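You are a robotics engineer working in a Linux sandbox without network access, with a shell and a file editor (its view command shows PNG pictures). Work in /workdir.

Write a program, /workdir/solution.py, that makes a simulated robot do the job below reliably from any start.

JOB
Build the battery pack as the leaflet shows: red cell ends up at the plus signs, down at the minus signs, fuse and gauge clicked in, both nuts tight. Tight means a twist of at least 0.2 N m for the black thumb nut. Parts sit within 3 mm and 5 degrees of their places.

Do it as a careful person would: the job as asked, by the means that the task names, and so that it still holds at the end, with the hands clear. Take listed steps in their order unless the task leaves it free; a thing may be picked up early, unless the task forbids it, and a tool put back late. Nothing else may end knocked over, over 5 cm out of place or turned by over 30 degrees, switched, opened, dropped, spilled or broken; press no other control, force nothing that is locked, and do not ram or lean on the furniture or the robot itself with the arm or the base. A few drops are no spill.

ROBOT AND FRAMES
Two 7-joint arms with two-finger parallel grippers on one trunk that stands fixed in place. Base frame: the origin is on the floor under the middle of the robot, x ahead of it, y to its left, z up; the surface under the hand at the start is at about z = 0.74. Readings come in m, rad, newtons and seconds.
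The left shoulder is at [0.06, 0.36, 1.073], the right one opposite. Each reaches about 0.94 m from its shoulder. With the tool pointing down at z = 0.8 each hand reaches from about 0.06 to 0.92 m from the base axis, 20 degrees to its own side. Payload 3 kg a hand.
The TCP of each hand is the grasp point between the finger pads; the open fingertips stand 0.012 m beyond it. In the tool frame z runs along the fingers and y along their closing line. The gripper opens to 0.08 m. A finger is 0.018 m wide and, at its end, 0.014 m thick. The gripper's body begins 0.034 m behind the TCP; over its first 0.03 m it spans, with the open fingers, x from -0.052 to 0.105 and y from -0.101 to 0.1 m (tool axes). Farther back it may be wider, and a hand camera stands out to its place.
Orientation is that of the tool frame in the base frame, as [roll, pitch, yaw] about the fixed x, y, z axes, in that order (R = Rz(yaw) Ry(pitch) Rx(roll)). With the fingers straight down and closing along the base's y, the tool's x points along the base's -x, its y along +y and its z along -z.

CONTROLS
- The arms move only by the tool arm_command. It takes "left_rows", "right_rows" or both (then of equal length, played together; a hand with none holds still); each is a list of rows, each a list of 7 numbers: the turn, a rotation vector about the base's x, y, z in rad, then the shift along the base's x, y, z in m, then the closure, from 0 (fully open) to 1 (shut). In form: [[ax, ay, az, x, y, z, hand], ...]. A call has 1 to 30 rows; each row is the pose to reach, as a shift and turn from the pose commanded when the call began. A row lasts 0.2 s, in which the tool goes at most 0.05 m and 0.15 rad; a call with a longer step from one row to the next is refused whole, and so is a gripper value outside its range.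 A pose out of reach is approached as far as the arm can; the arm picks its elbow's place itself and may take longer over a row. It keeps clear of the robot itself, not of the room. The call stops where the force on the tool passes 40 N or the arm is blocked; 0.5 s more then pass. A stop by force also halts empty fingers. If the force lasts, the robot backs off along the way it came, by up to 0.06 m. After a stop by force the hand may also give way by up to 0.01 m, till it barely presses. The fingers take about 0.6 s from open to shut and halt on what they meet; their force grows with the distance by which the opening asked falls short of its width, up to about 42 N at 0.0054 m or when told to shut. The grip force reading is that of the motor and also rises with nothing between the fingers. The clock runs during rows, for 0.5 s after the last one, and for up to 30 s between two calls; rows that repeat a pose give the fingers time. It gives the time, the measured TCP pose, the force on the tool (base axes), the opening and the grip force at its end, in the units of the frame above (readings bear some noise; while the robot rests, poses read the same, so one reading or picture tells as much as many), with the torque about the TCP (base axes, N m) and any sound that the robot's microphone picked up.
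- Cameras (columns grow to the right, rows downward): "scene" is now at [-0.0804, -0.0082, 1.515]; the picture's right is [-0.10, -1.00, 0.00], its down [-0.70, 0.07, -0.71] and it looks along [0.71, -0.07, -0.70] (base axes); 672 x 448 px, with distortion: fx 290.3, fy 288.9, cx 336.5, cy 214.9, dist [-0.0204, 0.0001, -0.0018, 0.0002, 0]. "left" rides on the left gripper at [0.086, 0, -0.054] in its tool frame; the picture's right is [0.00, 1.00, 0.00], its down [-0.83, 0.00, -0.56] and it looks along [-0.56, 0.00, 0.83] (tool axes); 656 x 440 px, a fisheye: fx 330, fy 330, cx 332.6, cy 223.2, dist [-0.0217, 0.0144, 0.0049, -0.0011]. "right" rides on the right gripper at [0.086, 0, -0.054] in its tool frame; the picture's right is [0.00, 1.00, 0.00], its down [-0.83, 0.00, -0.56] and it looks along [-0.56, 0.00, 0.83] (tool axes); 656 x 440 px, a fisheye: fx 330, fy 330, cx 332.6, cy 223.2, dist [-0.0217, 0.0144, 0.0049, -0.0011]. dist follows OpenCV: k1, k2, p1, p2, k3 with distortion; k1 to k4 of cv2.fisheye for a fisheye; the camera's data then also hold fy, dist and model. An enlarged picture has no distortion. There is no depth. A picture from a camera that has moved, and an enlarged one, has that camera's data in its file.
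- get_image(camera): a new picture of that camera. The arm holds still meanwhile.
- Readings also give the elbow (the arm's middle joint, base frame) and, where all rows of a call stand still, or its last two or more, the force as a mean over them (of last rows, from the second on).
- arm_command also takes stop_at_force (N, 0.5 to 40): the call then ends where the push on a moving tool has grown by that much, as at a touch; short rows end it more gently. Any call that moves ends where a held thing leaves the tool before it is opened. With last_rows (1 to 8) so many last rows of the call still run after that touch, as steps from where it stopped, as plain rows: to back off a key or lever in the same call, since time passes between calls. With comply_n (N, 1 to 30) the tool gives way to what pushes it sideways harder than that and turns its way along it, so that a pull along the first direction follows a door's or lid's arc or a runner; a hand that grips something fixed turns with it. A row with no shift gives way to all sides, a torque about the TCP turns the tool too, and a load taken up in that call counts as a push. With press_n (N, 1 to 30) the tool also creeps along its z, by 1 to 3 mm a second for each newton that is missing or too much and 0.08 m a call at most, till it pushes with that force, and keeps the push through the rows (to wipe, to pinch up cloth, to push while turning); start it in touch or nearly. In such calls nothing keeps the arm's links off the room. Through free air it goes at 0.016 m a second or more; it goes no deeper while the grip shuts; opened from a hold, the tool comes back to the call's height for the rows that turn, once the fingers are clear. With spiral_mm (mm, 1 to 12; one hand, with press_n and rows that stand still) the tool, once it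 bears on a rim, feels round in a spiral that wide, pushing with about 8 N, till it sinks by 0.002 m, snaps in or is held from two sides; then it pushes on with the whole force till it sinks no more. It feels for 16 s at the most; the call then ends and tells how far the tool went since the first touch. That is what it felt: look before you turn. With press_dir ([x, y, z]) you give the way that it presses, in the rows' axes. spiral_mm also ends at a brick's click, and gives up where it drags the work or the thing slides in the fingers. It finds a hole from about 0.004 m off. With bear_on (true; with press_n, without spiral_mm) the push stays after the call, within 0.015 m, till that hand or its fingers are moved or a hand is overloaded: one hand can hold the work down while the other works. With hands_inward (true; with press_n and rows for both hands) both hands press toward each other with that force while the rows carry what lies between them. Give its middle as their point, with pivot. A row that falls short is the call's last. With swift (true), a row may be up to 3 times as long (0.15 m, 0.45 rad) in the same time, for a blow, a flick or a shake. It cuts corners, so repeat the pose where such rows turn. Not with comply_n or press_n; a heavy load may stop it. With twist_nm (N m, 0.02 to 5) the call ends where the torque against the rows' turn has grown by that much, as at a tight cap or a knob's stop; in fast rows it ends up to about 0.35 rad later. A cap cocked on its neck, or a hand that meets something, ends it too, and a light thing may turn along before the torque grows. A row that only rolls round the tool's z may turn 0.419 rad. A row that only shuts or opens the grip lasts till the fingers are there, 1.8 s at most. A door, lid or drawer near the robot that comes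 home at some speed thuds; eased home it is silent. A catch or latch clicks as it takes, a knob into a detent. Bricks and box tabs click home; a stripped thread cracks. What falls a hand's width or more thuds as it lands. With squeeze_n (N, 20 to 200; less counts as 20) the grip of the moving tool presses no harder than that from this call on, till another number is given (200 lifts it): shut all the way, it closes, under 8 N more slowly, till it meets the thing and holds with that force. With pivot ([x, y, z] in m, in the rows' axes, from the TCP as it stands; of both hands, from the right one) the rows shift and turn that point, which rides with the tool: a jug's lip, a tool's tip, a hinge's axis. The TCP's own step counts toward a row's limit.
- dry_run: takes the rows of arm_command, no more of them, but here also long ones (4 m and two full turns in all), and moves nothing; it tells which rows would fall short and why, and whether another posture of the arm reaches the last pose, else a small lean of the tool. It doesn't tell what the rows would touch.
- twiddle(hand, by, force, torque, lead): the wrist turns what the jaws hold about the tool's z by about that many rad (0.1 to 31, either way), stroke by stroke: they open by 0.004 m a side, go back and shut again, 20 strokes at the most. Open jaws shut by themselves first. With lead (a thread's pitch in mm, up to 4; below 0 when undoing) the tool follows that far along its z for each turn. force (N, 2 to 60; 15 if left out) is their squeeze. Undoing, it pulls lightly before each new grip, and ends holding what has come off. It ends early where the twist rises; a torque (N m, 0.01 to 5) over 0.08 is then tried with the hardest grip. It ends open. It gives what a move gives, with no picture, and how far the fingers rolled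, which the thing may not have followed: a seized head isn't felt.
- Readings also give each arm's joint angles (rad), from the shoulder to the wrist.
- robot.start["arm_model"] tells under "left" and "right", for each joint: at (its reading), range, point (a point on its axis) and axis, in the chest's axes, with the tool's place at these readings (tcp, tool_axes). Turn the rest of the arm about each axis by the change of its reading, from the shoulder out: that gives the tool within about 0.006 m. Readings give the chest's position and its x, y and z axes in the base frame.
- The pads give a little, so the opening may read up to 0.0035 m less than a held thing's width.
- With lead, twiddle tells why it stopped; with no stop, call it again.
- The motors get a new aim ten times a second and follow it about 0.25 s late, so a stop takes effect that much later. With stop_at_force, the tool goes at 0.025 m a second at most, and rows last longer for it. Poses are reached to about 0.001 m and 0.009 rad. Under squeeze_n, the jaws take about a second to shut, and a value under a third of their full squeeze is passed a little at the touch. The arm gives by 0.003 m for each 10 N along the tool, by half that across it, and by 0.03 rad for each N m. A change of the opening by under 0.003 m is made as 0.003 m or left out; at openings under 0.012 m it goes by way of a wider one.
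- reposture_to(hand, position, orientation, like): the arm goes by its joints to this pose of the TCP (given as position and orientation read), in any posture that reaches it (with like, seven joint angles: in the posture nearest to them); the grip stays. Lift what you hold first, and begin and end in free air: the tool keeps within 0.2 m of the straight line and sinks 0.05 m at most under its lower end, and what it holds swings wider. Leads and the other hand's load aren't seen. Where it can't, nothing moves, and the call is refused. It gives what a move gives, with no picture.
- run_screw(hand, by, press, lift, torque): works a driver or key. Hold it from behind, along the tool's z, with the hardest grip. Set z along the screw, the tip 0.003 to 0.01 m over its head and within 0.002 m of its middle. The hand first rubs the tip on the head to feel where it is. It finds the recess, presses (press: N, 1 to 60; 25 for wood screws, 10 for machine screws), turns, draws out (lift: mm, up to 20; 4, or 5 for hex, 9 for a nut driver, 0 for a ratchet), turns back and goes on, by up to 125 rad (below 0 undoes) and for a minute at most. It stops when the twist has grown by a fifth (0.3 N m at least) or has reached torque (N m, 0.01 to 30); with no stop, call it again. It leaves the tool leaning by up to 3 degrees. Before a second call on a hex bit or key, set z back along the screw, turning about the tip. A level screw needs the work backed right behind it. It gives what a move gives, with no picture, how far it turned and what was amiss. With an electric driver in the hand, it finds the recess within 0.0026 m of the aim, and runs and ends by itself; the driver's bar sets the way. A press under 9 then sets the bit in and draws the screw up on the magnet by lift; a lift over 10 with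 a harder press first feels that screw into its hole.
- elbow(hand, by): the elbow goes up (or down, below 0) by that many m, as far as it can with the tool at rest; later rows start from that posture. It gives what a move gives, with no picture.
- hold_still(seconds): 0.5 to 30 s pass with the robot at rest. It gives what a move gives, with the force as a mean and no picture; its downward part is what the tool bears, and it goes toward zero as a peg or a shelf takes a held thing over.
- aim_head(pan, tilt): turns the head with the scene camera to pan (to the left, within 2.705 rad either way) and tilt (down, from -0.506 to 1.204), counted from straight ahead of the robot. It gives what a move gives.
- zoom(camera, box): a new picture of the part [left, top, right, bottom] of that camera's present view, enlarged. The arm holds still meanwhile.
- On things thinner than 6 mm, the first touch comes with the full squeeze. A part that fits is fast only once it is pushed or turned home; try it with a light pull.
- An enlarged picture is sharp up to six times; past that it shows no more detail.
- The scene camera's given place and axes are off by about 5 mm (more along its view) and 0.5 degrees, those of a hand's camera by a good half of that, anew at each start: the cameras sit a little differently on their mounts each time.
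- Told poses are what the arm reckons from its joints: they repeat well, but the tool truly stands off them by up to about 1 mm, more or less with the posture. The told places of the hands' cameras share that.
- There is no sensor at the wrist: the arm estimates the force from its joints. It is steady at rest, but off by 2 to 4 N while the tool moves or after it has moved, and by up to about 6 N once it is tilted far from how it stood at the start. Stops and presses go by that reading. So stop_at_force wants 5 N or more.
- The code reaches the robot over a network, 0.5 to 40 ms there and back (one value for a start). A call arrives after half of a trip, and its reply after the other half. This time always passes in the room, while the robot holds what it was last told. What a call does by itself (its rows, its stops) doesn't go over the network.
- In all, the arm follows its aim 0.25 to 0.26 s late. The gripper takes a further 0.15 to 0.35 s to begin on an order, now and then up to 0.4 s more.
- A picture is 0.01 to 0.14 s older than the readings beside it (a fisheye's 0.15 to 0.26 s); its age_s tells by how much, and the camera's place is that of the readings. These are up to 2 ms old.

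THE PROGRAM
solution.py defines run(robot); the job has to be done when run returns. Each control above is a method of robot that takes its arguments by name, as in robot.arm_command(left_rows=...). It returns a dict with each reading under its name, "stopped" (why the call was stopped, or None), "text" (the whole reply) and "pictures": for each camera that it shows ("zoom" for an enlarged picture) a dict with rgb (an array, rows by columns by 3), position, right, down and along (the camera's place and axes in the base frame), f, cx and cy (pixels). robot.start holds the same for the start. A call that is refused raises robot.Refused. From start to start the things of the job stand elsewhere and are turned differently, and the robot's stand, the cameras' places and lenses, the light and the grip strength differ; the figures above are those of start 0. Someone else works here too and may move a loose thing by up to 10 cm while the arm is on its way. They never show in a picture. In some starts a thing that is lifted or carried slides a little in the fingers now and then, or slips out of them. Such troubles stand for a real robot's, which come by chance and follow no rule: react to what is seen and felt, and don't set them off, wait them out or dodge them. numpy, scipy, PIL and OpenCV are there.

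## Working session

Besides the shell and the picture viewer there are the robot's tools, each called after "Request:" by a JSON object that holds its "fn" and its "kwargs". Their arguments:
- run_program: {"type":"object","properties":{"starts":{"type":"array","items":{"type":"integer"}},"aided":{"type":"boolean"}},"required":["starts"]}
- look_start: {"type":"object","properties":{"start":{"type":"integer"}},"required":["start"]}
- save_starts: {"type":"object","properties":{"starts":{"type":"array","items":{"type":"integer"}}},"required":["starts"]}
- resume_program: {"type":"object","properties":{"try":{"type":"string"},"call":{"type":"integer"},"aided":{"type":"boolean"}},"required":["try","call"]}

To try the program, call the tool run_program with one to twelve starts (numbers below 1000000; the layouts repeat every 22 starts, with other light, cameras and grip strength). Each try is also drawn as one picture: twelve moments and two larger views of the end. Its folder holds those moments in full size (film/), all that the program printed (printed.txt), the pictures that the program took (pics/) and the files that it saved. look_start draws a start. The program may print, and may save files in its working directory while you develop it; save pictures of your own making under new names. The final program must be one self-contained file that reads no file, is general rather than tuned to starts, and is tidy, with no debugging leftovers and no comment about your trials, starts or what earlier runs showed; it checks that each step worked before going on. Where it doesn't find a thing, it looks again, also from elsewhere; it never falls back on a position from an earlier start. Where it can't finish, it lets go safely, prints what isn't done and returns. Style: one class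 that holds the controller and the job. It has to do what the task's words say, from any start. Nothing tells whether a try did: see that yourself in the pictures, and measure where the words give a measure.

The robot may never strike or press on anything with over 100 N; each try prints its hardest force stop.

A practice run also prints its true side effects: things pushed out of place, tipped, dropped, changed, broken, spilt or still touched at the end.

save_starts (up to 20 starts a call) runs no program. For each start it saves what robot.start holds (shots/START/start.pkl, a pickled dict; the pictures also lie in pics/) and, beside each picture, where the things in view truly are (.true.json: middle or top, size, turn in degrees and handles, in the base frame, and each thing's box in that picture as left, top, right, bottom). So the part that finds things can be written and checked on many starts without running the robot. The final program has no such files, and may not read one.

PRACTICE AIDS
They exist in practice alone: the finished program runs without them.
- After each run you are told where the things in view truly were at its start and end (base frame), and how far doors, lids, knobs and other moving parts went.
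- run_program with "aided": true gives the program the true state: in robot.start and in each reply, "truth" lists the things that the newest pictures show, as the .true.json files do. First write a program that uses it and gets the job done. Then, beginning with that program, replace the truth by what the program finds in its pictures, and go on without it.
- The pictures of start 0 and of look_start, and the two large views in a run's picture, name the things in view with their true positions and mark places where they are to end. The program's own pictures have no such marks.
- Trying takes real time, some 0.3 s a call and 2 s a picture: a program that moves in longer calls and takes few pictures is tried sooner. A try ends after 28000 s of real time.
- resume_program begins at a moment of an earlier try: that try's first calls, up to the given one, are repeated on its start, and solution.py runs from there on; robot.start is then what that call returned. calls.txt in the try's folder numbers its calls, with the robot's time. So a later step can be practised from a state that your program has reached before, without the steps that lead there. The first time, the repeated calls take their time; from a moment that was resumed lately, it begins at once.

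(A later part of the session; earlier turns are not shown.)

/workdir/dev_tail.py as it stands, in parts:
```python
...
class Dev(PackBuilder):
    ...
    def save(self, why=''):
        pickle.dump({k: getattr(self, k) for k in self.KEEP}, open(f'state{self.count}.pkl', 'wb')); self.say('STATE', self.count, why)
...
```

Request:
{"fn": "run_program", "kwargs": {"starts": [144,145,146,147,148,149,150,151,152,153,154,155]}}

```text
start 144: the program ran to its end; ended at 1377 s after 765 calls; force stops 0; side effects: none; picture: runs/070_start144/film.png
truly, at the start (base frame, m): pack cell middle [0.511, 0.357, 0.78], turned -113.0 degrees; pack cell middle [0.55, 0.281, 0.78], turned -90.0 degrees; pack cell middle [0.55, 0.227, 0.78], turned -90.0 degrees; pack cell middle [0.587, 0.136, 0.78], turned 131.0 degrees; pack cell middle [0.612, 0.335, 0.78], turned -90.0 degrees; pack cell middle [0.612, 0.281, 0.78], turned -90.0 degrees; pack cell middle [0.612, 0.227, 0.78], turned -90.0 degrees; pack cell middle [0.612, 0.173, 0.78], turned -90.0 degrees; cell frame middle [0.686, 0.262, 0.758], turned 103.0 degrees; link plate middle [0.543, 0.075, 0.753], turned -99.0 degrees; link plate middle [0.553, -0.056, 0.753], turned -123.0 degrees; protection board middle [0.555, -0.235, 0.763], turned -90.0 degrees; pack hood middle [0.773, -0.32, 0.764], turned 109.0 degrees; pack fuse middle [0.711, -0.16, 0.751], turned 125.0 degrees; gauge module middle [0.674, -0.242, 0.754], turned -152.0 degrees; black thumb nut middle [0.621, -0.303, 0.756], turned -69.0 degrees
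truly, at the end (base frame, m): pack cell middle [0.664, -0.011, 0.786], turned -143.0 degrees; pack cell middle [0.664, -0.035, 0.786], turned -121.0 degrees; pack cell middle [0.664, 0.013, 0.786], turned -105.0 degrees; pack cell middle [0.688, -0.011, 0.786], turned 116.0 degrees; pack cell middle [0.687, -0.036, 0.786], turned -180.0 degrees; pack cell middle [0.664, 0.037, 0.786], turned 165.0 degrees; pack cell middle [0.687, 0.036, 0.786], turned -135.0 degrees; pack cell middle [0.688, 0.012, 0.786], turned -105.0 degrees; cell frame middle [0.676, 0.001, 0.818], turned 90.0 degrees; link plate middle [0.676, -0.023, 0.824], turned 179.0 degrees; link plate middle [0.676, 0.025, 0.824], turned -89.0 degrees; protection board middle [0.676, 0.001, 0.836], turned -90.0 degrees; pack hood middle [0.676, 0.001, 0.842], turned -90.0 degrees; pack fuse middle [0.666, 0.034, 0.842], turned -90.0 degrees; gauge module middle [0.665, -0.033, 0.842], turned -90.0 degrees; black thumb nut middle [0.675, -0.061, 0.866], turned -53.0 degrees
the fuse slipped out of the fingers
the fuse slipped out of the fingers
The pack is built.

start 145: the program ran to its end; ended at 1293 s after 707 calls; force stops 0; side effects: none; picture: runs/070_start145/film.png
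truly, at the start (base frame, m): pack cell middle [0.606, 0.268, 0.78], turned 99.0 degrees; pack cell middle [0.6, 0.181, 0.78], turned -90.0 degrees; pack cell middle [0.6, 0.127, 0.78], turned -90.0 degrees; pack cell middle [0.564, 0.038, 0.78], turned -140.0 degrees; pack cell middle [0.662, 0.235, 0.78], turned -90.0 degrees; pack cell middle [0.687, 0.163, 0.78], turned 42.0 degrees; pack cell middle [0.662, 0.127, 0.78], turned -90.0 degrees; pack cell middle [0.662, 0.073, 0.78], turned -90.0 degrees; cell frame middle [0.772, 0.086, 0.758], turned 15.0 degrees; link plate middle [0.604, -0.023, 0.753], turned 55.0 degrees; link plate middle [0.806, -0.104, 0.753], turned 37.0 degrees; protection board middle [0.605, -0.335, 0.763], turned -90.0 degrees; pack hood middle [0.802, -0.327, 0.764], turned -90.0 degrees; pack fuse middle [0.66, -0.23, 0.751], turned 20.0 degrees; gauge module middle [0.708, -0.414, 0.754], turned -149.0 degrees; black thumb nut middle [0.658, -0.39, 0.756], turned -79.0 degrees
truly, at the end (base frame, m): pack cell middle [0.737, -0.063, 0.786], turned 160.0 degrees; pack cell middle [0.738, -0.088, 0.786], turned -120.0 degrees; pack cell middle [0.713, -0.087, 0.786], turned -105.0 degrees; pack cell middle [0.714, -0.111, 0.786], turned -171.0 degrees; pack cell middle [0.713, -0.136, 0.786], turned -123.0 degrees; pack cell middle [0.714, -0.063, 0.786], turned -63.0 degrees; pack cell middle [0.737, -0.112, 0.786], turned -121.0 degrees; pack cell middle [0.738, -0.136, 0.786], turned -105.0 degrees; cell frame middle [0.725, -0.1, 0.818], turned -90.0 degrees; link plate middle [0.725, -0.124, 0.824], turned 0.0 degrees; link plate middle [0.726, -0.076, 0.824], turned 90.0 degrees; protection board middle [0.726, -0.1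, 0.836], turned -90.0 degrees; pack hood middle [0.726, -0.1, 0.842], turned -90.0 degrees; pack fuse middle [0.716, -0.066, 0.842], turned 90.0 degrees; gauge module middle [0.715, -0.134, 0.842], turned -90.0 degrees; black thumb nut middle [0.725, -0.162, 0.866], turned -69.0 degrees
the fuse slipped out of the fingers
The pack is built.

start 146: the program ran to its end; ended at 1747 s after 914 calls; force stops 0; side effects: none; picture: runs/070_start146/film.png
truly, at the start (base frame, m): pack cell middle [0.546, 0.422, 0.78], turned -98.0 degrees; pack cell middle [0.6, 0.331, 0.78], turned -90.0 degrees; pack cell middle [0.6, 0.277, 0.78], turned -90.0 degrees; pack cell middle [0.576, 0.211, 0.78], turned 32.0 degrees; pack cell middle [0.662, 0.385, 0.78], turned -90.0 degrees; pack cell middle [0.662, 0.331, 0.78], turned -90.0 degrees; pack cell middle [0.662, 0.277, 0.78], turned -90.0 degrees; pack cell middle [0.662, 0.223, 0.78], turned -90.0 degrees; cell frame middle [0.756, 0.257, 0.758], turned 41.0 degrees; link plate middle [0.602, -0.017, 0.753], turned -66.0 degrees; link plate middle [0.811, 0.073, 0.753], turned 10.0 degrees; protection board middle [0.555, -0.202, 0.759], turned 121.0 degrees; pack hood middle [0.81, -0.27, 0.764], turned 125.0 degrees; pack fuse middle [0.853, -0.1, 0.751], turned 159.0 degrees; gauge module middle [0.611, -0.329, 0.754], turned -140.0 degrees; black thumb nut middle [0.688, -0.246, 0.756], turned -90.0 degrees
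truly, at the end (base frame, m): pack cell middle [0.714, 0.086, 0.786], turned 126.0 degrees; pack cell middle [0.738, 0.014, 0.786], turned 180.0 degrees; pack cell middle [0.714, 0.014, 0.786], turned -120.0 degrees; pack cell middle [0.714, 0.038, 0.786], turned 18.0 degrees; pack cell middle [0.738, 0.062, 0.786], turned -108.0 degrees; pack cell middle [0.738, 0.038, 0.786], turned -121.0 degrees; pack cell middle [0.738, 0.086, 0.786], turned -150.0 degrees; pack cell middle [0.714, 0.062, 0.786], turned -105.0 degrees; cell frame middle [0.726, 0.05, 0.818], turned 90.0 degrees; link plate middle [0.726, 0.074, 0.824], turned 0.0 degrees; link plate middle [0.726, 0.026, 0.824], turned 90.0 degrees; protection board middle [0.726, 0.05, 0.836], turned -90.0 degrees; pack hood middle [0.727, 0.05, 0.842], turned -90.0 degrees; pack fuse middle [0.717, 0.085, 0.842], turned 90.0 degrees; gauge module middle [0.715, 0.017, 0.843], turned -90.0 degrees; black thumb nut middle [0.726, 0.112, 0.866], turned -51.0 degrees
the cell slipped out of the fingers
the cell slipped out of the fingers
the fuse has turned too far in the fingers
the fuse has turned too far in the fingers
the fuse has turned too far in the fingers
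the fuse slipped out of the fingers
The pack is built.

start 147: the program ran to its end; ended at 1207 s after 648 calls; force stops 0; side effects: none; picture: runs/070_start147/film.png
truly, at the start (base frame, m): pack cell middle [0.565, 0.381, 0.78], turned -75.0 degrees; pack cell middle [0.6, 0.331, 0.78], turned -90.0 degrees; pack cell middle [0.6, 0.277, 0.78], turned -90.0 degrees; pack cell middle [0.562, 0.199, 0.78], turned 109.0 degrees; pack cell middle [0.662, 0.385, 0.78], turned -90.0 degrees; pack cell middle [0.662, 0.331, 0.78], turned -90.0 degrees; pack cell middle [0.697, 0.263, 0.78], turned 47.0 degrees; pack cell middle [0.662, 0.223, 0.78], turned -90.0 degrees; cell frame middle [0.8, 0.247, 0.758], turned 89.0 degrees; link plate middle [0.657, 0.153, 0.753], turned 92.0 degrees; link plate middle [0.608, -0.065, 0.753], turned -88.0 degrees; protection board middle [0.591, -0.22, 0.763], turned -70.0 degrees; pack hood middle [0.828, -0.234, 0.764], turned 178.0 degrees; pack fuse middle [0.8, -0.151, 0.751], turned -63.0 degrees; gauge module middle [0.598, -0.316, 0.754], turned 9.0 degrees; black thumb nut middle [0.688, -0.246, 0.756], turned -90.0 degrees
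truly, at the end (base frame, m): pack cell middle [0.738, 0.038, 0.786], turned -105.0 degrees; pack cell middle [0.737, 0.014, 0.786], turned 180.0 degrees; pack cell middle [0.713, 0.014, 0.786], turned -122.0 degrees; pack cell middle [0.714, 0.038, 0.786], turned 94.0 degrees; pack cell middle [0.738, 0.062, 0.786], turned -120.0 degrees; pack cell middle [0.738, 0.086, 0.786], turned -150.0 degrees; pack cell middle [0.714, 0.086, 0.786], turned -43.0 degrees; pack cell middle [0.714, 0.062, 0.786], turned -105.0 degrees; cell frame middle [0.726, 0.05, 0.818], turned 90.0 degrees; link plate middle [0.726, 0.074, 0.824], turned 180.0 degrees; link plate middle [0.726, 0.026, 0.824], turned -91.0 degrees; protection board middle [0.726, 0.051, 0.836], turned -90.0 degrees; pack hood middle [0.726, 0.05, 0.842], turned -90.0 degrees; pack fuse middle [0.716, 0.085, 0.842], turned 90.0 degrees; gauge module middle [0.715, 0.017, 0.842], turned -90.0 degrees; black thumb nut middle [0.725, -0.012, 0.866], turned -83.0 degrees
The pack is built.

start 148: the program ran to its end; ended at 1456 s after 759 calls; force stops 0; side effects: none; picture: runs/070_start148/film.png
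truly, at the start (base frame, m): pack cell middle [0.53, 0.333, 0.78], turned 77.0 degrees; pack cell middle [0.55, 0.231, 0.78], turned -90.0 degrees; pack cell middle [0.55, 0.177, 0.78], turned -90.0 degrees; pack cell middle [0.508, 0.119, 0.78], turned 43.0 degrees; pack cell middle [0.612, 0.285, 0.78], turned -90.0 degrees; pack cell middle [0.612, 0.231, 0.78], turned -90.0 degrees; pack cell middle [0.588, 0.166, 0.78], turned 108.0 degrees; pack cell middle [0.612, 0.123, 0.78], turned -90.0 degrees; cell frame middle [0.722, 0.159, 0.758], turned -54.0 degrees; link plate middle [0.552, 0.045, 0.753], turned 127.0 degrees; link plate middle [0.58, -0.126, 0.753], turned -134.0 degrees; protection board middle [0.528, -0.304, 0.762], turned -89.0 degrees; pack hood middle [0.762, -0.338, 0.764], turned -163.0 degrees; pack fuse middle [0.668, -0.222, 0.751], turned 163.0 degrees; gauge module middle [0.553, -0.441, 0.752], turned 127.0 degrees; black thumb nut middle [0.602, -0.32, 0.756], turned 114.0 degrees
truly, at the end (base frame, m): pack cell middle [0.663, -0.014, 0.786], turned -150.0 degrees; pack cell middle [0.687, -0.038, 0.786], turned -105.0 degrees; pack cell middle [0.664, -0.038, 0.786], turned -104.0 degrees; pack cell middle [0.688, -0.062, 0.786], turned 44.0 degrees; pack cell middle [0.663, -0.086, 0.786], turned -121.0 degrees; pack cell middle [0.663, -0.062, 0.786], turned -105.0 degrees; pack cell middle [0.687, -0.014, 0.786], turned 63.0 degrees; pack cell middle [0.688, -0.086, 0.786], turned -105.0 degrees; cell frame middle [0.675, -0.05, 0.818], turned -91.0 degrees; link plate middle [0.675, -0.074, 0.824], turned 89.0 degrees; link plate middle [0.675, -0.026, 0.824], turned -91.0 degrees; protection board middle [0.675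, -0.051, 0.836], turned -91.0 degrees; pack hood middle [0.675, -0.05, 0.842], turned -90.0 degrees; pack fuse middle [0.665, -0.017, 0.842], turned 89.0 degrees; gauge module middle [0.664, -0.084, 0.842], turned -90.0 degrees; black thumb nut middle [0.676, 0.012, 0.866], turned 123.0 degrees
the cell slipped out of the fingers
The pack is built.

start 149: the program ran to its end; ended at 1364 s after 715 calls; force stops 0; side effects: none; picture: runs/070_start149/film.png
truly, at the start (base frame, m): pack cell middle [0.599, 0.375, 0.78], turned 33.0 degrees; pack cell middle [0.65, 0.331, 0.78], turned -90.0 degrees; pack cell middle [0.65, 0.277, 0.78], turned -90.0 degrees; pack cell middle [0.669, 0.155, 0.78], turned 56.0 degrees; pack cell middle [0.712, 0.385, 0.78], turned -90.0 degrees; pack cell middle [0.712, 0.331, 0.78], turned -90.0 degrees; pack cell middle [0.712, 0.277, 0.78], turned -90.0 degrees; pack cell middle [0.712, 0.223, 0.78], turned -90.0 degrees; cell frame middle [0.819, 0.334, 0.758], turned 21.0 degrees; link plate middle [0.598, 0.01, 0.753], turned -97.0 degrees; link plate middle [0.69, 0.001, 0.753], turned -30.0 degrees; protection board middle [0.617, -0.195, 0.76], turned 145.0 degrees; pack hood middle [0.873, -0.238, 0.764], turned 159.0 degrees; pack fuse middle [0.817, -0.08, 0.751], turned -111.0 degrees; gauge module middle [0.67, -0.291, 0.754], turned -137.0 degrees; black thumb nut middle [0.738, -0.246, 0.756], turned -90.0 degrees
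truly, at the end (base frame, m): pack cell middle [0.764, 0.037, 0.786], turned 4.0 degrees; pack cell middle [0.788, 0.061, 0.786], turned -104.0 degrees; pack cell middle [0.764, 0.013, 0.786], turned -121.0 degrees; pack cell middle [0.788, 0.085, 0.786], turned -5.0 degrees; pack cell middle [0.764, 0.061, 0.786], turned -120.0 degrees; pack cell middle [0.764, 0.085, 0.786], turned 168.0 degrees; pack cell middle [0.788, 0.037, 0.786], turned -120.0 degrees; pack cell middle [0.788, 0.013, 0.786], turned -149.0 degrees; cell frame middle [0.776, 0.049, 0.818], turned -90.0 degrees; link plate middle [0.776, 0.073, 0.824], turned -90.0 degrees; link plate middle [0.776, 0.025, 0.824], turned 180.0 degrees; protection board middle [0.776, 0.049, 0.836], turned -90.0 degrees; pack hood middle [0.777, 0.049, 0.842], turned -90.0 degrees; pack fuse middle [0.767, 0.083, 0.842], turned 90.0 degrees; gauge module middle [0.765, 0.016, 0.842], turned -90.0 degrees; black thumb nut middle [0.776, 0.111, 0.866], turned 175.0 degrees
The pack is built.

start 150: the program ran to its end; ended at 1369 s after 761 calls; force stops 0; side effects: none; picture: runs/070_start150/film.png
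truly, at the start (base frame, m): pack cell middle [0.607, 0.31, 0.78], turned 102.0 degrees; pack cell middle [0.65, 0.231, 0.78], turned -90.0 degrees; pack cell middle [0.65, 0.177, 0.78], turned -90.0 degrees; pack cell middle [0.676, 0.059, 0.78], turned 65.0 degrees; pack cell middle [0.712, 0.285, 0.78], turned -90.0 degrees; pack cell middle [0.712, 0.231, 0.78], turned -90.0 degrees; pack cell middle [0.788, 0.213, 0.78], turned 12.0 degrees; pack cell middle [0.712, 0.123, 0.78], turned -90.0 degrees; cell frame middle [0.858, 0.212, 0.758], turned -98.0 degrees; link plate middle [0.613, -0.167, 0.753], turned 8.0 degrees; link plate middle [0.856, 0.015, 0.753], turned -137.0 degrees; protection board middle [0.636, -0.344, 0.762], turned -161.0 degrees; pack hood middle [0.828, -0.285, 0.764], turned -90.0 degrees; pack fuse middle [0.77, -0.185, 0.751], turned -38.0 degrees; gauge module middle [0.77, -0.497, 0.746], turned 147.0 degrees; black thumb nut middle [0.743, -0.354, 0.756], turned 46.0 degrees
truly, at the end (base frame, m): pack cell middle [0.787, -0.013, 0.786], turned 96.0 degrees; pack cell middle [0.763, -0.085, 0.786], turned -122.0 degrees; pack cell middle [0.764, -0.037, 0.786], turned -104.0 degrees; pack cell middle [0.764, -0.061, 0.786], turned 50.0 degrees; pack cell middle [0.788, -0.085, 0.786], turned -15.0 degrees; pack cell middle [0.763, -0.013, 0.786], turned 149.0 degrees; pack cell middle [0.787, -0.061, 0.786], turned -18.0 degrees; pack cell middle [0.787, -0.037, 0.786], turned -90.0 degrees; cell frame middle [0.775, -0.049, 0.818], turned -90.0 degrees; link plate middle [0.775, -0.073, 0.824], turned 0.0 degrees; link plate middle [0.775, -0.024, 0.824], turned -90.0 degrees; protection board middle [0.775, -0.049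, 0.836], turned -90.0 degrees; pack hood middle [0.775, -0.049, 0.842], turned -90.0 degrees; pack fuse middle [0.765, -0.014, 0.842], turned 90.0 degrees; gauge module middle [0.764, -0.082, 0.842], turned -90.0 degrees; black thumb nut middle [0.775, -0.111, 0.866], turned 81.0 degrees
the cell slipped out of the fingers
the nut slipped out of the fingers
The pack is built.

start 151: the program ran to its end; ended at 1729 s after 890 calls; force stops 0; side effects: none; picture: runs/070_start151/film.png
truly, at the start (base frame, m): pack cell middle [0.625, 0.19, 0.772], turned 113.0 degrees; pack cell middle [0.7, 0.181, 0.78], turned -90.0 degrees; pack cell middle [0.7, 0.127, 0.78], turned -90.0 degrees; pack cell middle [0.664, 0.025, 0.78], turned -145.0 degrees; pack cell middle [0.762, 0.235, 0.78], turned -90.0 degrees; pack cell middle [0.762, 0.181, 0.78], turned -90.0 degrees; pack cell middle [0.762, 0.127, 0.78], turned -90.0 degrees; pack cell middle [0.762, 0.073, 0.78], turned -90.0 degrees; cell frame middle [0.86, 0.198, 0.758], turned -19.0 degrees; link plate middle [0.797, -0.214, 0.753], turned 96.0 degrees; link plate middle [0.681, -0.048, 0.753], turned -39.0 degrees; protection board middle [0.705, -0.335, 0.763], turned -90.0 degrees; pack hood middle [0.932, -0.391, 0.764], turned 160.0 degrees; pack fuse middle [0.906, -0.284, 0.751], turned -145.0 degrees; gauge module middle [0.729, -0.502, 0.75], turned 35.0 degrees; black thumb nut middle [0.741, -0.436, 0.756], turned 75.0 degrees
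truly, at the end (base frame, m): pack cell middle [0.814, -0.111, 0.786], turned 130.0 degrees; pack cell middle [0.813, -0.136, 0.786], turned -177.0 degrees; pack cell middle [0.814, -0.087, 0.786], turned -90.0 degrees; pack cell middle [0.814, -0.063, 0.786], turned -130.0 degrees; pack cell middle [0.837, -0.136, 0.786], turned -106.0 degrees; pack cell middle [0.838, -0.064, 0.786], turned -76.0 degrees; pack cell middle [0.838, -0.112, 0.786], turned -167.0 degrees; pack cell middle [0.838, -0.088, 0.786], turned -91.0 degrees; cell frame middle [0.825, -0.099, 0.818], turned -91.0 degrees; link plate middle [0.826, -0.075, 0.824], turned 90.0 degrees; link plate middle [0.825, -0.123, 0.824], turned 0.0 degrees; protection board middle [0.825, -0.1, 0.836], turned -91.0 degrees; pack hood middle [0.826, -0.1, 0.842], turned -91.0 degrees; pack fuse middle [0.816, -0.066, 0.842], turned 89.0 degrees; gauge module middle [0.814, -0.134, 0.842], turned -91.0 degrees; black thumb nut middle [0.826, -0.038, 0.866], turned 108.0 degrees
the cell slipped out of the fingers
the board slipped out of the fingers
the fuse slipped out of the fingers
The pack is built.

start 152: the program ran to its end; ended at 1191 s after 657 calls; force stops 0; side effects: none; picture: runs/070_start152/film.png
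truly, at the start (base frame, m): pack cell middle [0.6, 0.335, 0.78], turned -90.0 degrees; pack cell middle [0.6, 0.281, 0.78], turned -90.0 degrees; pack cell middle [0.6, 0.227, 0.78], turned -90.0 degrees; pack cell middle [0.6, 0.173, 0.78], turned -90.0 degrees; pack cell middle [0.662, 0.335, 0.78], turned -90.0 degrees; pack cell middle [0.688, 0.286, 0.78], turned -164.0 degrees; pack cell middle [0.662, 0.227, 0.78], turned -90.0 degrees; pack cell middle [0.662, 0.173, 0.78], turned -90.0 degrees; cell frame middle [0.801, 0.3, 0.758], turned 3.0 degrees; link plate middle [0.839, 0.117, 0.753], turned -1.0 degrees; link plate middle [0.621, 0.013, 0.753], turned -116.0 degrees; protection board middle [0.587, -0.359, 0.755], turned -126.0 degrees; pack hood middle [0.778, -0.235, 0.764], turned -90.0 degrees; pack fuse middle [0.615, -0.212, 0.751], turned -77.0 degrees; gauge module middle [0.778, -0.342, 0.754], turned 85.0 degrees; black thumb nut middle [0.847, -0.279, 0.756], turned 69.0 degrees
truly, at the end (base frame, m): pack cell middle [0.713, 0.037, 0.786], turned 150.0 degrees; pack cell middle [0.713, -0.035, 0.786], turned -120.0 degrees; pack cell middle [0.714, 0.013, 0.786], turned -105.0 degrees; pack cell middle [0.713, -0.011, 0.786], turned -104.0 degrees; pack cell middle [0.737, -0.035, 0.786], turned -180.0 degrees; pack cell middle [0.737, 0.037, 0.786], turned 136.0 degrees; pack cell middle [0.738, -0.011, 0.786], turned -105.0 degrees; pack cell middle [0.738, 0.013, 0.786], turned -105.0 degrees; cell frame middle [0.726, 0.001, 0.818], turned -90.0 degrees; link plate middle [0.726, 0.025, 0.824], turned 90.0 degrees; link plate middle [0.726, -0.022, 0.824], turned 180.0 degrees; protection board middle [0.726, 0.001,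 0.836], turned -90.0 degrees; pack hood middle [0.726, 0.001, 0.842], turned -90.0 degrees; pack fuse middle [0.716, 0.036, 0.842], turned 90.0 degrees; gauge module middle [0.715, -0.032, 0.842], turned -90.0 degrees; black thumb nut middle [0.725, 0.063, 0.866], turned 115.0 degrees
The pack is built.

start 153: the program ran to its end; ended at 1250 s after 661 calls; force stops 0; side effects: none; picture: runs/070_start153/film.png
truly, at the start (base frame, m): pack cell middle [0.577, 0.382, 0.78], turned 140.0 degrees; pack cell middle [0.55, 0.331, 0.78], turned -90.0 degrees; pack cell middle [0.55, 0.277, 0.78], turned -90.0 degrees; pack cell middle [0.516, 0.214, 0.78], turned 65.0 degrees; pack cell middle [0.612, 0.385, 0.78], turned -90.0 degrees; pack cell middle [0.692, 0.33, 0.78], turned 75.0 degrees; pack cell middle [0.612, 0.277, 0.78], turned -90.0 degrees; pack cell middle [0.612, 0.223, 0.78], turned -90.0 degrees; cell frame middle [0.722, 0.262, 0.758], turned -178.0 degrees; link plate middle [0.576, 0.151, 0.753], turned -14.0 degrees; link plate middle [0.588, -0.07, 0.753], turned 73.0 degrees; protection board middle [0.53, -0.253, 0.762], turned -112.0 degrees; pack hood middle [0.744, -0.288, 0.764], turned -156.0 degrees; pack fuse middle [0.687, -0.129, 0.751], turned 175.0 degrees; gauge module middle [0.638, -0.182, 0.76], turned -90.0 degrees; black thumb nut middle [0.638, -0.246, 0.756], turned -90.0 degrees
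truly, at the end (base frame, m): pack cell middle [0.663, 0.087, 0.786], turned 21.0 degrees; pack cell middle [0.687, 0.015, 0.786], turned -180.0 degrees; pack cell middle [0.663, 0.015, 0.786], turned -120.0 degrees; pack cell middle [0.663, 0.039, 0.786], turned 50.0 degrees; pack cell middle [0.687, 0.063, 0.786], turned -121.0 degrees; pack cell middle [0.687, 0.039, 0.786], turned 45.0 degrees; pack cell middle [0.687, 0.087, 0.786], turned -150.0 degrees; pack cell middle [0.663, 0.062, 0.786], turned -105.0 degrees; cell frame middle [0.676, 0.05, 0.818], turned 90.0 degrees; link plate middle [0.676, 0.026, 0.824], turned -91.0 degrees; link plate middle [0.676, 0.074, 0.824], turned 90.0 degrees; protection board middle [0.676, 0.05, 0.836], turned -90.0 degrees; pack hood middle [0.676, 0.05, 0.842], turned -90.0 degrees; pack fuse middle [0.666, 0.084, 0.842], turned 90.0 degrees; gauge module middle [0.665, 0.016, 0.842], turned -90.0 degrees; black thumb nut middle [0.675, 0.113, 0.866], turned -76.0 degrees
The pack is built.

start 154: the program ran to its end; ended at 1428 s after 757 calls; force stops 0; side effects: none; picture: runs/070_start154/film.png
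truly, at the start (base frame, m): pack cell middle [0.616, 0.32, 0.78], turned -173.0 degrees; pack cell middle [0.65, 0.281, 0.78], turned -90.0 degrees; pack cell middle [0.65, 0.227, 0.78], turned -90.0 degrees; pack cell middle [0.627, 0.103, 0.78], turned -4.0 degrees; pack cell middle [0.712, 0.335, 0.78], turned -90.0 degrees; pack cell middle [0.754, 0.292, 0.78], turned -77.0 degrees; pack cell middle [0.737, 0.218, 0.78], turned 151.0 degrees; pack cell middle [0.712, 0.173, 0.78], turned -90.0 degrees; cell frame middle [0.836, 0.216, 0.758], turned 178.0 degrees; link plate middle [0.704, -0.047, 0.753], turned 2.0 degrees; link plate middle [0.882, 0.102, 0.753], turned -54.0 degrees; protection board middle [0.607, -0.315, 0.759], turned 58.0 degrees; pack hood middle [0.853, -0.362, 0.764], turned -92.0 degrees; pack fuse middle [0.705, -0.201, 0.751], turned -123.0 degrees; gauge module middle [0.705, -0.426, 0.746], turned 9.0 degrees; black thumb nut middle [0.766, -0.279, 0.756], turned 34.0 degrees
truly, at the end (base frame, m): pack cell middle [0.788, 0.036, 0.786], turned 108.0 degrees; pack cell middle [0.764, -0.036, 0.786], turned -122.0 degrees; pack cell middle [0.788, -0.036, 0.786], turned -90.0 degrees; pack cell middle [0.764, -0.012, 0.786], turned -16.0 degrees; pack cell middle [0.788, 0.012, 0.786], turned -120.0 degrees; pack cell middle [0.788, -0.012, 0.786], turned -106.0 degrees; pack cell middle [0.764, 0.036, 0.786], turned 47.0 degrees; pack cell middle [0.764, 0.012, 0.786], turned -103.0 degrees; cell frame middle [0.776, 0.0, 0.818], turned 90.0 degrees; link plate middle [0.776, -0.024, 0.824], turned 90.0 degrees; link plate middle [0.776, 0.024, 0.824], turned -89.0 degrees; protection board middle [0.776, 0.0, 0.836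], turned -90.0 degrees; pack hood middle [0.776, 0.0, 0.842], turned -90.0 degrees; pack fuse middle [0.766, 0.034, 0.842], turned 90.0 degrees; gauge module middle [0.765, -0.034, 0.843], turned -90.0 degrees; black thumb nut middle [0.776, 0.061, 0.866], turned 50.0 degrees
the cell slipped out of the fingers
The pack is built.

start 155: the program ran to its end; ended at 1466 s after 775 calls; force stops 0; side effects: none; picture: runs/070_start155/film.png
truly, at the start (base frame, m): pack cell middle [0.603, 0.34, 0.78], turned 26.0 degrees; pack cell middle [0.65, 0.281, 0.78], turned -90.0 degrees; pack cell middle [0.65, 0.227, 0.78], turned -90.0 degrees; pack cell middle [0.61, 0.146, 0.78], turned -67.0 degrees; pack cell middle [0.712, 0.335, 0.78], turned -90.0 degrees; pack cell middle [0.739, 0.291, 0.78], turned 30.0 degrees; pack cell middle [0.712, 0.227, 0.78], turned -90.0 degrees; pack cell middle [0.712, 0.173, 0.78], turned -90.0 degrees; cell frame middle [0.837, 0.181, 0.758], turned 164.0 degrees; link plate middle [0.858, -0.021, 0.753], turned 37.0 degrees; link plate middle [0.683, -0.104, 0.753], turned 75.0 degrees; protection board middle [0.624, -0.332, 0.755], turned 21.0 degrees; pack hood middle [0.828, -0.235, 0.764], turned -90.0 degrees; pack fuse middle [0.854, -0.126, 0.751], turned -153.0 degrees; gauge module middle [0.891, -0.268, 0.754], turned 102.0 degrees; black thumb nut middle [0.738, -0.296, 0.756], turned -90.0 degrees
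truly, at the end (base frame, m): pack cell middle [0.788, 0.036, 0.786], turned -34.0 degrees; pack cell middle [0.788, 0.012, 0.786], turned -120.0 degrees; pack cell middle [0.788, -0.036, 0.786], turned -149.0 degrees; pack cell middle [0.763, -0.012, 0.786], turned -83.0 degrees; pack cell middle [0.764, 0.012, 0.786], turned -120.0 degrees; pack cell middle [0.787, -0.012, 0.786], turned -2.0 degrees; pack cell middle [0.764, 0.037, 0.786], turned -180.0 degrees; pack cell middle [0.764, -0.035, 0.786], turned -107.0 degrees; cell frame middle [0.775, 0.001, 0.818], turned 90.0 degrees; link plate middle [0.775, -0.023, 0.824], turned 90.0 degrees; link plate middle [0.776, 0.024, 0.824], turned 90.0 degrees; protection board middle [0.776, 0.0, 0.836], turned -90.0 degrees; pack hood middle [0.776, 0.001, 0.842], turned -90.0 degrees; gauge module middle [0.765, -0.034, 0.842], turned -90.0 degrees; black thumb nut middle [0.775, -0.061, 0.866], turned -78.0 degrees; black thumb nut middle [0.776, 0.063, 0.866], turned -98.0 degrees
The pack is built.
```

```bash
cd /workdir; ls runs/070_start155/film | tr '\n' ' '; cat mz.py; python - <<'E'
import glob
from PIL import Image, ImageDraw
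W=400
sheet=Image.new('RGB',(W*4,W*3))
for k,s in enumerate(range(144,156)):
    f=sorted(glob.glob(f'runs/070_start{s}/pics/*_zoom.png'),key=lambda f:int(f.split('/')[-1].split('_')[0]))[-1]
    im=Image.open(f).convert('RGB').resize((W,W));ImageDraw.Draw(im).text((5,5),str(s),fill='red');sheet.paste(im,(k%4*W,k//4*W))
sheet.resize((1200,900)).save('v/a.png')
E
```

```text
00_0s.png 01_38s.png 02_106s.png 03_168s.png 04_239s.png 05_335s.png 06_516s.png 07_712s.png 08_929s.png 09_1086s.png 10_1276s.png 11_1466s.png import sys,glob,cv2,numpy as np,json
def sheet(run,lo,hi,cols=6,size=230):
    ims=[]
    for f in sorted(glob.glob(f'runs/{run}/pics/*_zoom.png')):
        n=int(f.split('/')[-1].split('_')[0])
        if lo<=n<=hi:
            im=cv2.resize(cv2.imread(f),(size,size),interpolation=cv2.INTER_AREA); cv2.putText(im,str(n),(3,18),0,.6,(0,255,255),2); ims.append(im)
    while len(ims)%cols: ims.append(ims[0]*0)
    cv2.imwrite('v/a.png',np.vstack([np.hstack(ims[i:i+cols]) for i in range(0,len(ims),cols)]))
sheet(sys.argv[1],*map(int,sys.argv[2:]))
```

View /workdir/v/a.png

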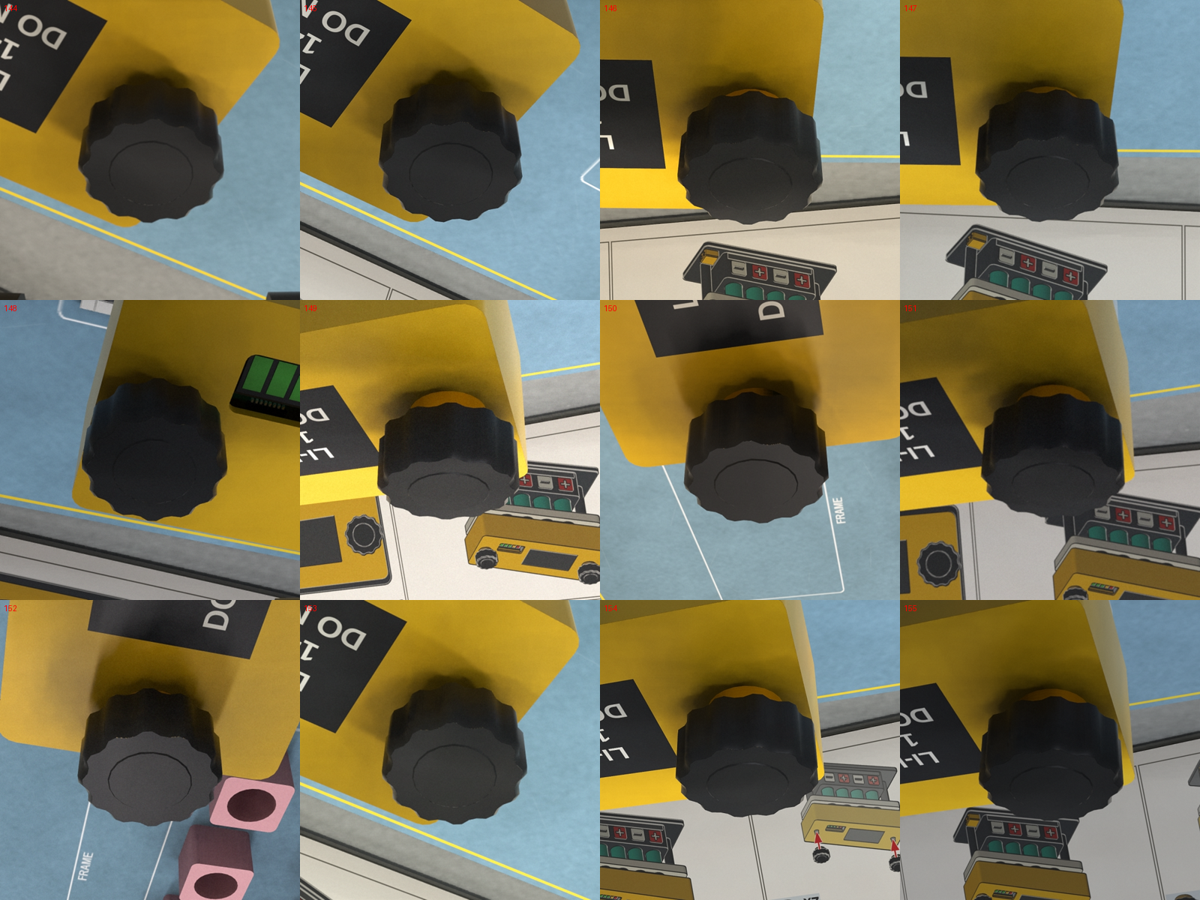

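View /workdir/runs/070_start155/film.png

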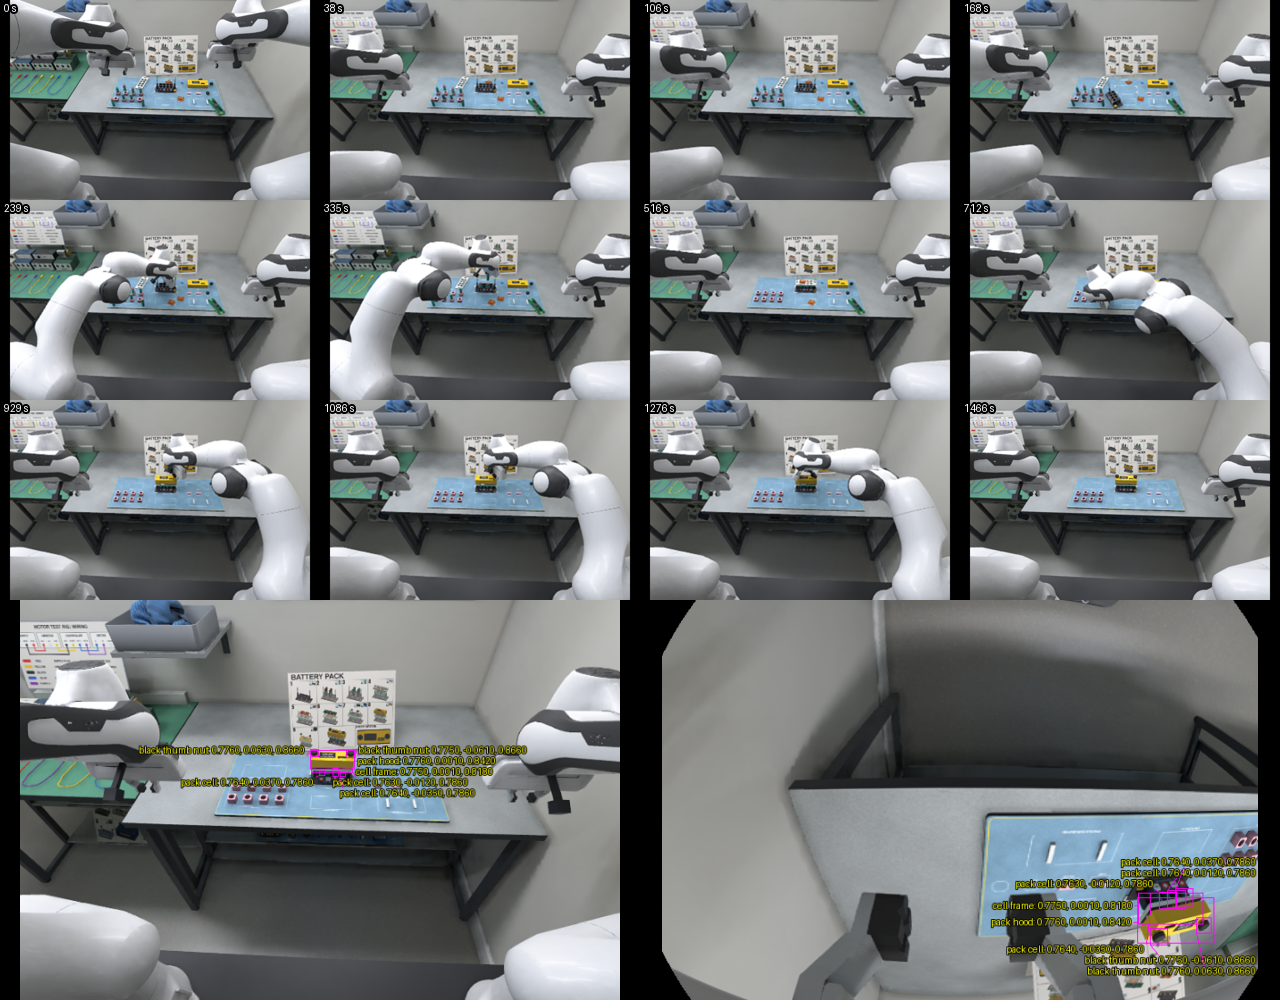

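```bash
cd /workdir && cmp solution.py final_070.py && echo SAME && python -m py_compile solution.py && wc -l solution.py && grep -n -E "open\(|pickle|truth|imwrite|np\.save|\.save\(|start ?[0-9]{2,}|trial|debug" solution.py | head -20; ls runs/070_start155/pics | wc -l; cat runs/070_start155/printed.txt | head -60; cat mz.py
```

```text
SAME
2162 solution.py
242
The pack is built.
import sys,glob,cv2,numpy as np,json
def sheet(run,lo,hi,cols=6,size=230):
    ims=[]
    for f in sorted(glob.glob(f'runs/{run}/pics/*_zoom.png')):
        n=int(f.split('/')[-1].split('_')[0])
        if lo<=n<=hi:
            im=cv2.resize(cv2.imread(f),(size,size),interpolation=cv2.INTER_AREA); cv2.putText(im,str(n),(3,18),0,.6,(0,255,255),2); ims.append(im)
    while len(ims)%cols: ims.append(ims[0]*0)
    cv2.imwrite('v/a.png',np.vstack([np.hstack(ims[i:i+cols]) for i in range(0,len(ims),cols)]))
sheet(sys.argv[1],*map(int,sys.argv[2:]))
```

```bash
cd /workdir && ls runs/070_start155/ && ls runs/070_start155/pics | grep png | tail -80 | tr '\n' ' '; echo; ls runs/070_start155/film; grep -n "^class \|^def " solution.py
```

```text
calls.txt
film
film.png
pics
printed.txt
solution.py
166_zoom.png 171_zoom.png 175_zoom.png 184_zoom.png 189_zoom.png 191_zoom.png 198_zoom.png 203_zoom.png 205_zoom.png 212_zoom.png 217_zoom.png 220_zoom.png 226_zoom.png 232_zoom.png 234_zoom.png 240_zoom.png 246_zoom.png 248_zoom.png 254_zoom.png 260_zoom.png 262_zoom.png 268_zoom.png 274_zoom.png 276_zoom.png 282_zoom.png 288_zoom.png 290_zoom.png 296_zoom.png 301_zoom.png 305_zoom.png 311_zoom.png 316_zoom.png 319_zoom.png 325_zoom.png 330_zoom.png 332_zoom.png 341_zoom.png 346_zoom.png 351_zoom.png 359_zoom.png 360_zoom.png 362_zoom.png 364_zoom.png 365_zoom.png 367_zoom.png 368_zoom.png 383_zoom.png 386_zoom.png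 392_zoom.png 393_zoom.png 395_zoom.png 397_zoom.png 398_zoom.png 400_zoom.png 401_zoom.png 423_zoom.png 425_zoom.png 433_zoom.png 439_zoom.png 444_zoom.png 452_zoom.png 457_zoom.png 460_zoom.png 466_zoom.png 467_zoom.png 469_zoom.png 471_zoom.png 472_zoom.png 474_zoom.png 475_zoom.png 498_zoom.png 501_zoom.png 507_zoom.png 512_zoom.png 514_zoom.png 521_zoom.png 672_zoom.png 675_zoom.png 683_zoom.png 829_zoom.png 
00_0s.png
01_38s.png
02_106s.png
03_168s.png
04_239s.png
05_335s.png
06_516s.png
07_712s.png
08_929s.png
09_1086s.png
10_1276s.png
11_1466s.png
31:def turn(vector):
36:def turn_of(matrix):
41:def pose(position=(0, 0, 0), axes=np.eye(3)):
48:def spun(degrees):
53:def inverse(frame):
57:def carry(frame, points):
64:def shifted(frame, shift):
68:def nudged(frame, change, about=None):
74:def spreads(values):
79:def unit(vectors):
83:def oblong(length, width, z, at=(0, 0), radius=0.0):
93:def circle(diameter, z, at=(0, 0), sides=32):
99:def block(length, width, low, high, at=(0, 0), radius=0.0, bevel=0.0):
109:def rod(diameter, low, high, at=(0, 0), sides=32):
114:def upright(loop, y):
120:def girth(points):
125:def shape(solids, marks=(), bands=(), spacing=2.0):
160:def fluted(model, count, depth):
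169:def skin(solids, spacing):
182:def widened(heights, reach):
187:def attitude(swing, yaw):
192:def swing_and_yaw(tool):
200:def wrapped(angle):
251:def make_models():
311:def pinches(point, closing, width, leans, cost=0.0, up=Z, lifts=(0,), rolls=(0,), sides=(1, -1)):
326:def snatches(corners, up, low, leans, rolls=(0,), angles=range(0, 180, 15)):
340:def make_kinds(models):
407:class PackBuilder:
2161:def run(robot):
```

```bash
cd /workdir && python mz.py 070_start155 296 521 && sed -n 1,30p solution.py
```

```text
"""Builds the battery pack of the leaflet with two arms, guided by shape models of its parts.

The hand cameras find the holder, and then each loose part, by fitting the models' edges to their pictures.
A part goes to its seat in one or more hops; a hop takes it and puts it on a free spot (a stage), upright
into a foam block or the fuse's stand (a nest), or into the pack (its goal). Each hop ends with a look at
the part, and a part that is not where it should be is looked for and planned for anew.

Places and poses are 4 x 4 frames in the base frame, in m; the kit's measures are given in mm.
"""

from itertools import accumulate, product

import cv2
import numpy as np
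from scipy import ndimage
from scipy.optimize import least_squares
from scipy.spatial import ConvexHull, cKDTree
from scipy.spatial.transform import Rotation

MM = 1e-3
DEG = np.pi / 180
X, Y, Z = np.eye(3)
DOWN = np.diag([-1.0, 1.0, -1.0])

# An edge is sought where one of these mixes of log(R, G, B) falls from its inside to its outside.
ANY, DARK, LIGHT, GREEN, YELLOW, WARM, BLUE, TEAL, RED = range(9)
MIXES = np.array([[0, 0, 0], [-.33, -.33, -.33], [.33, .33, .33], [-.6, 1, -.4], [.5, .5, -1],
                  [1, 0, -1], [-1, 0, 1], [-1, 1, 0], [1, -1, 0]], np.float32)
```

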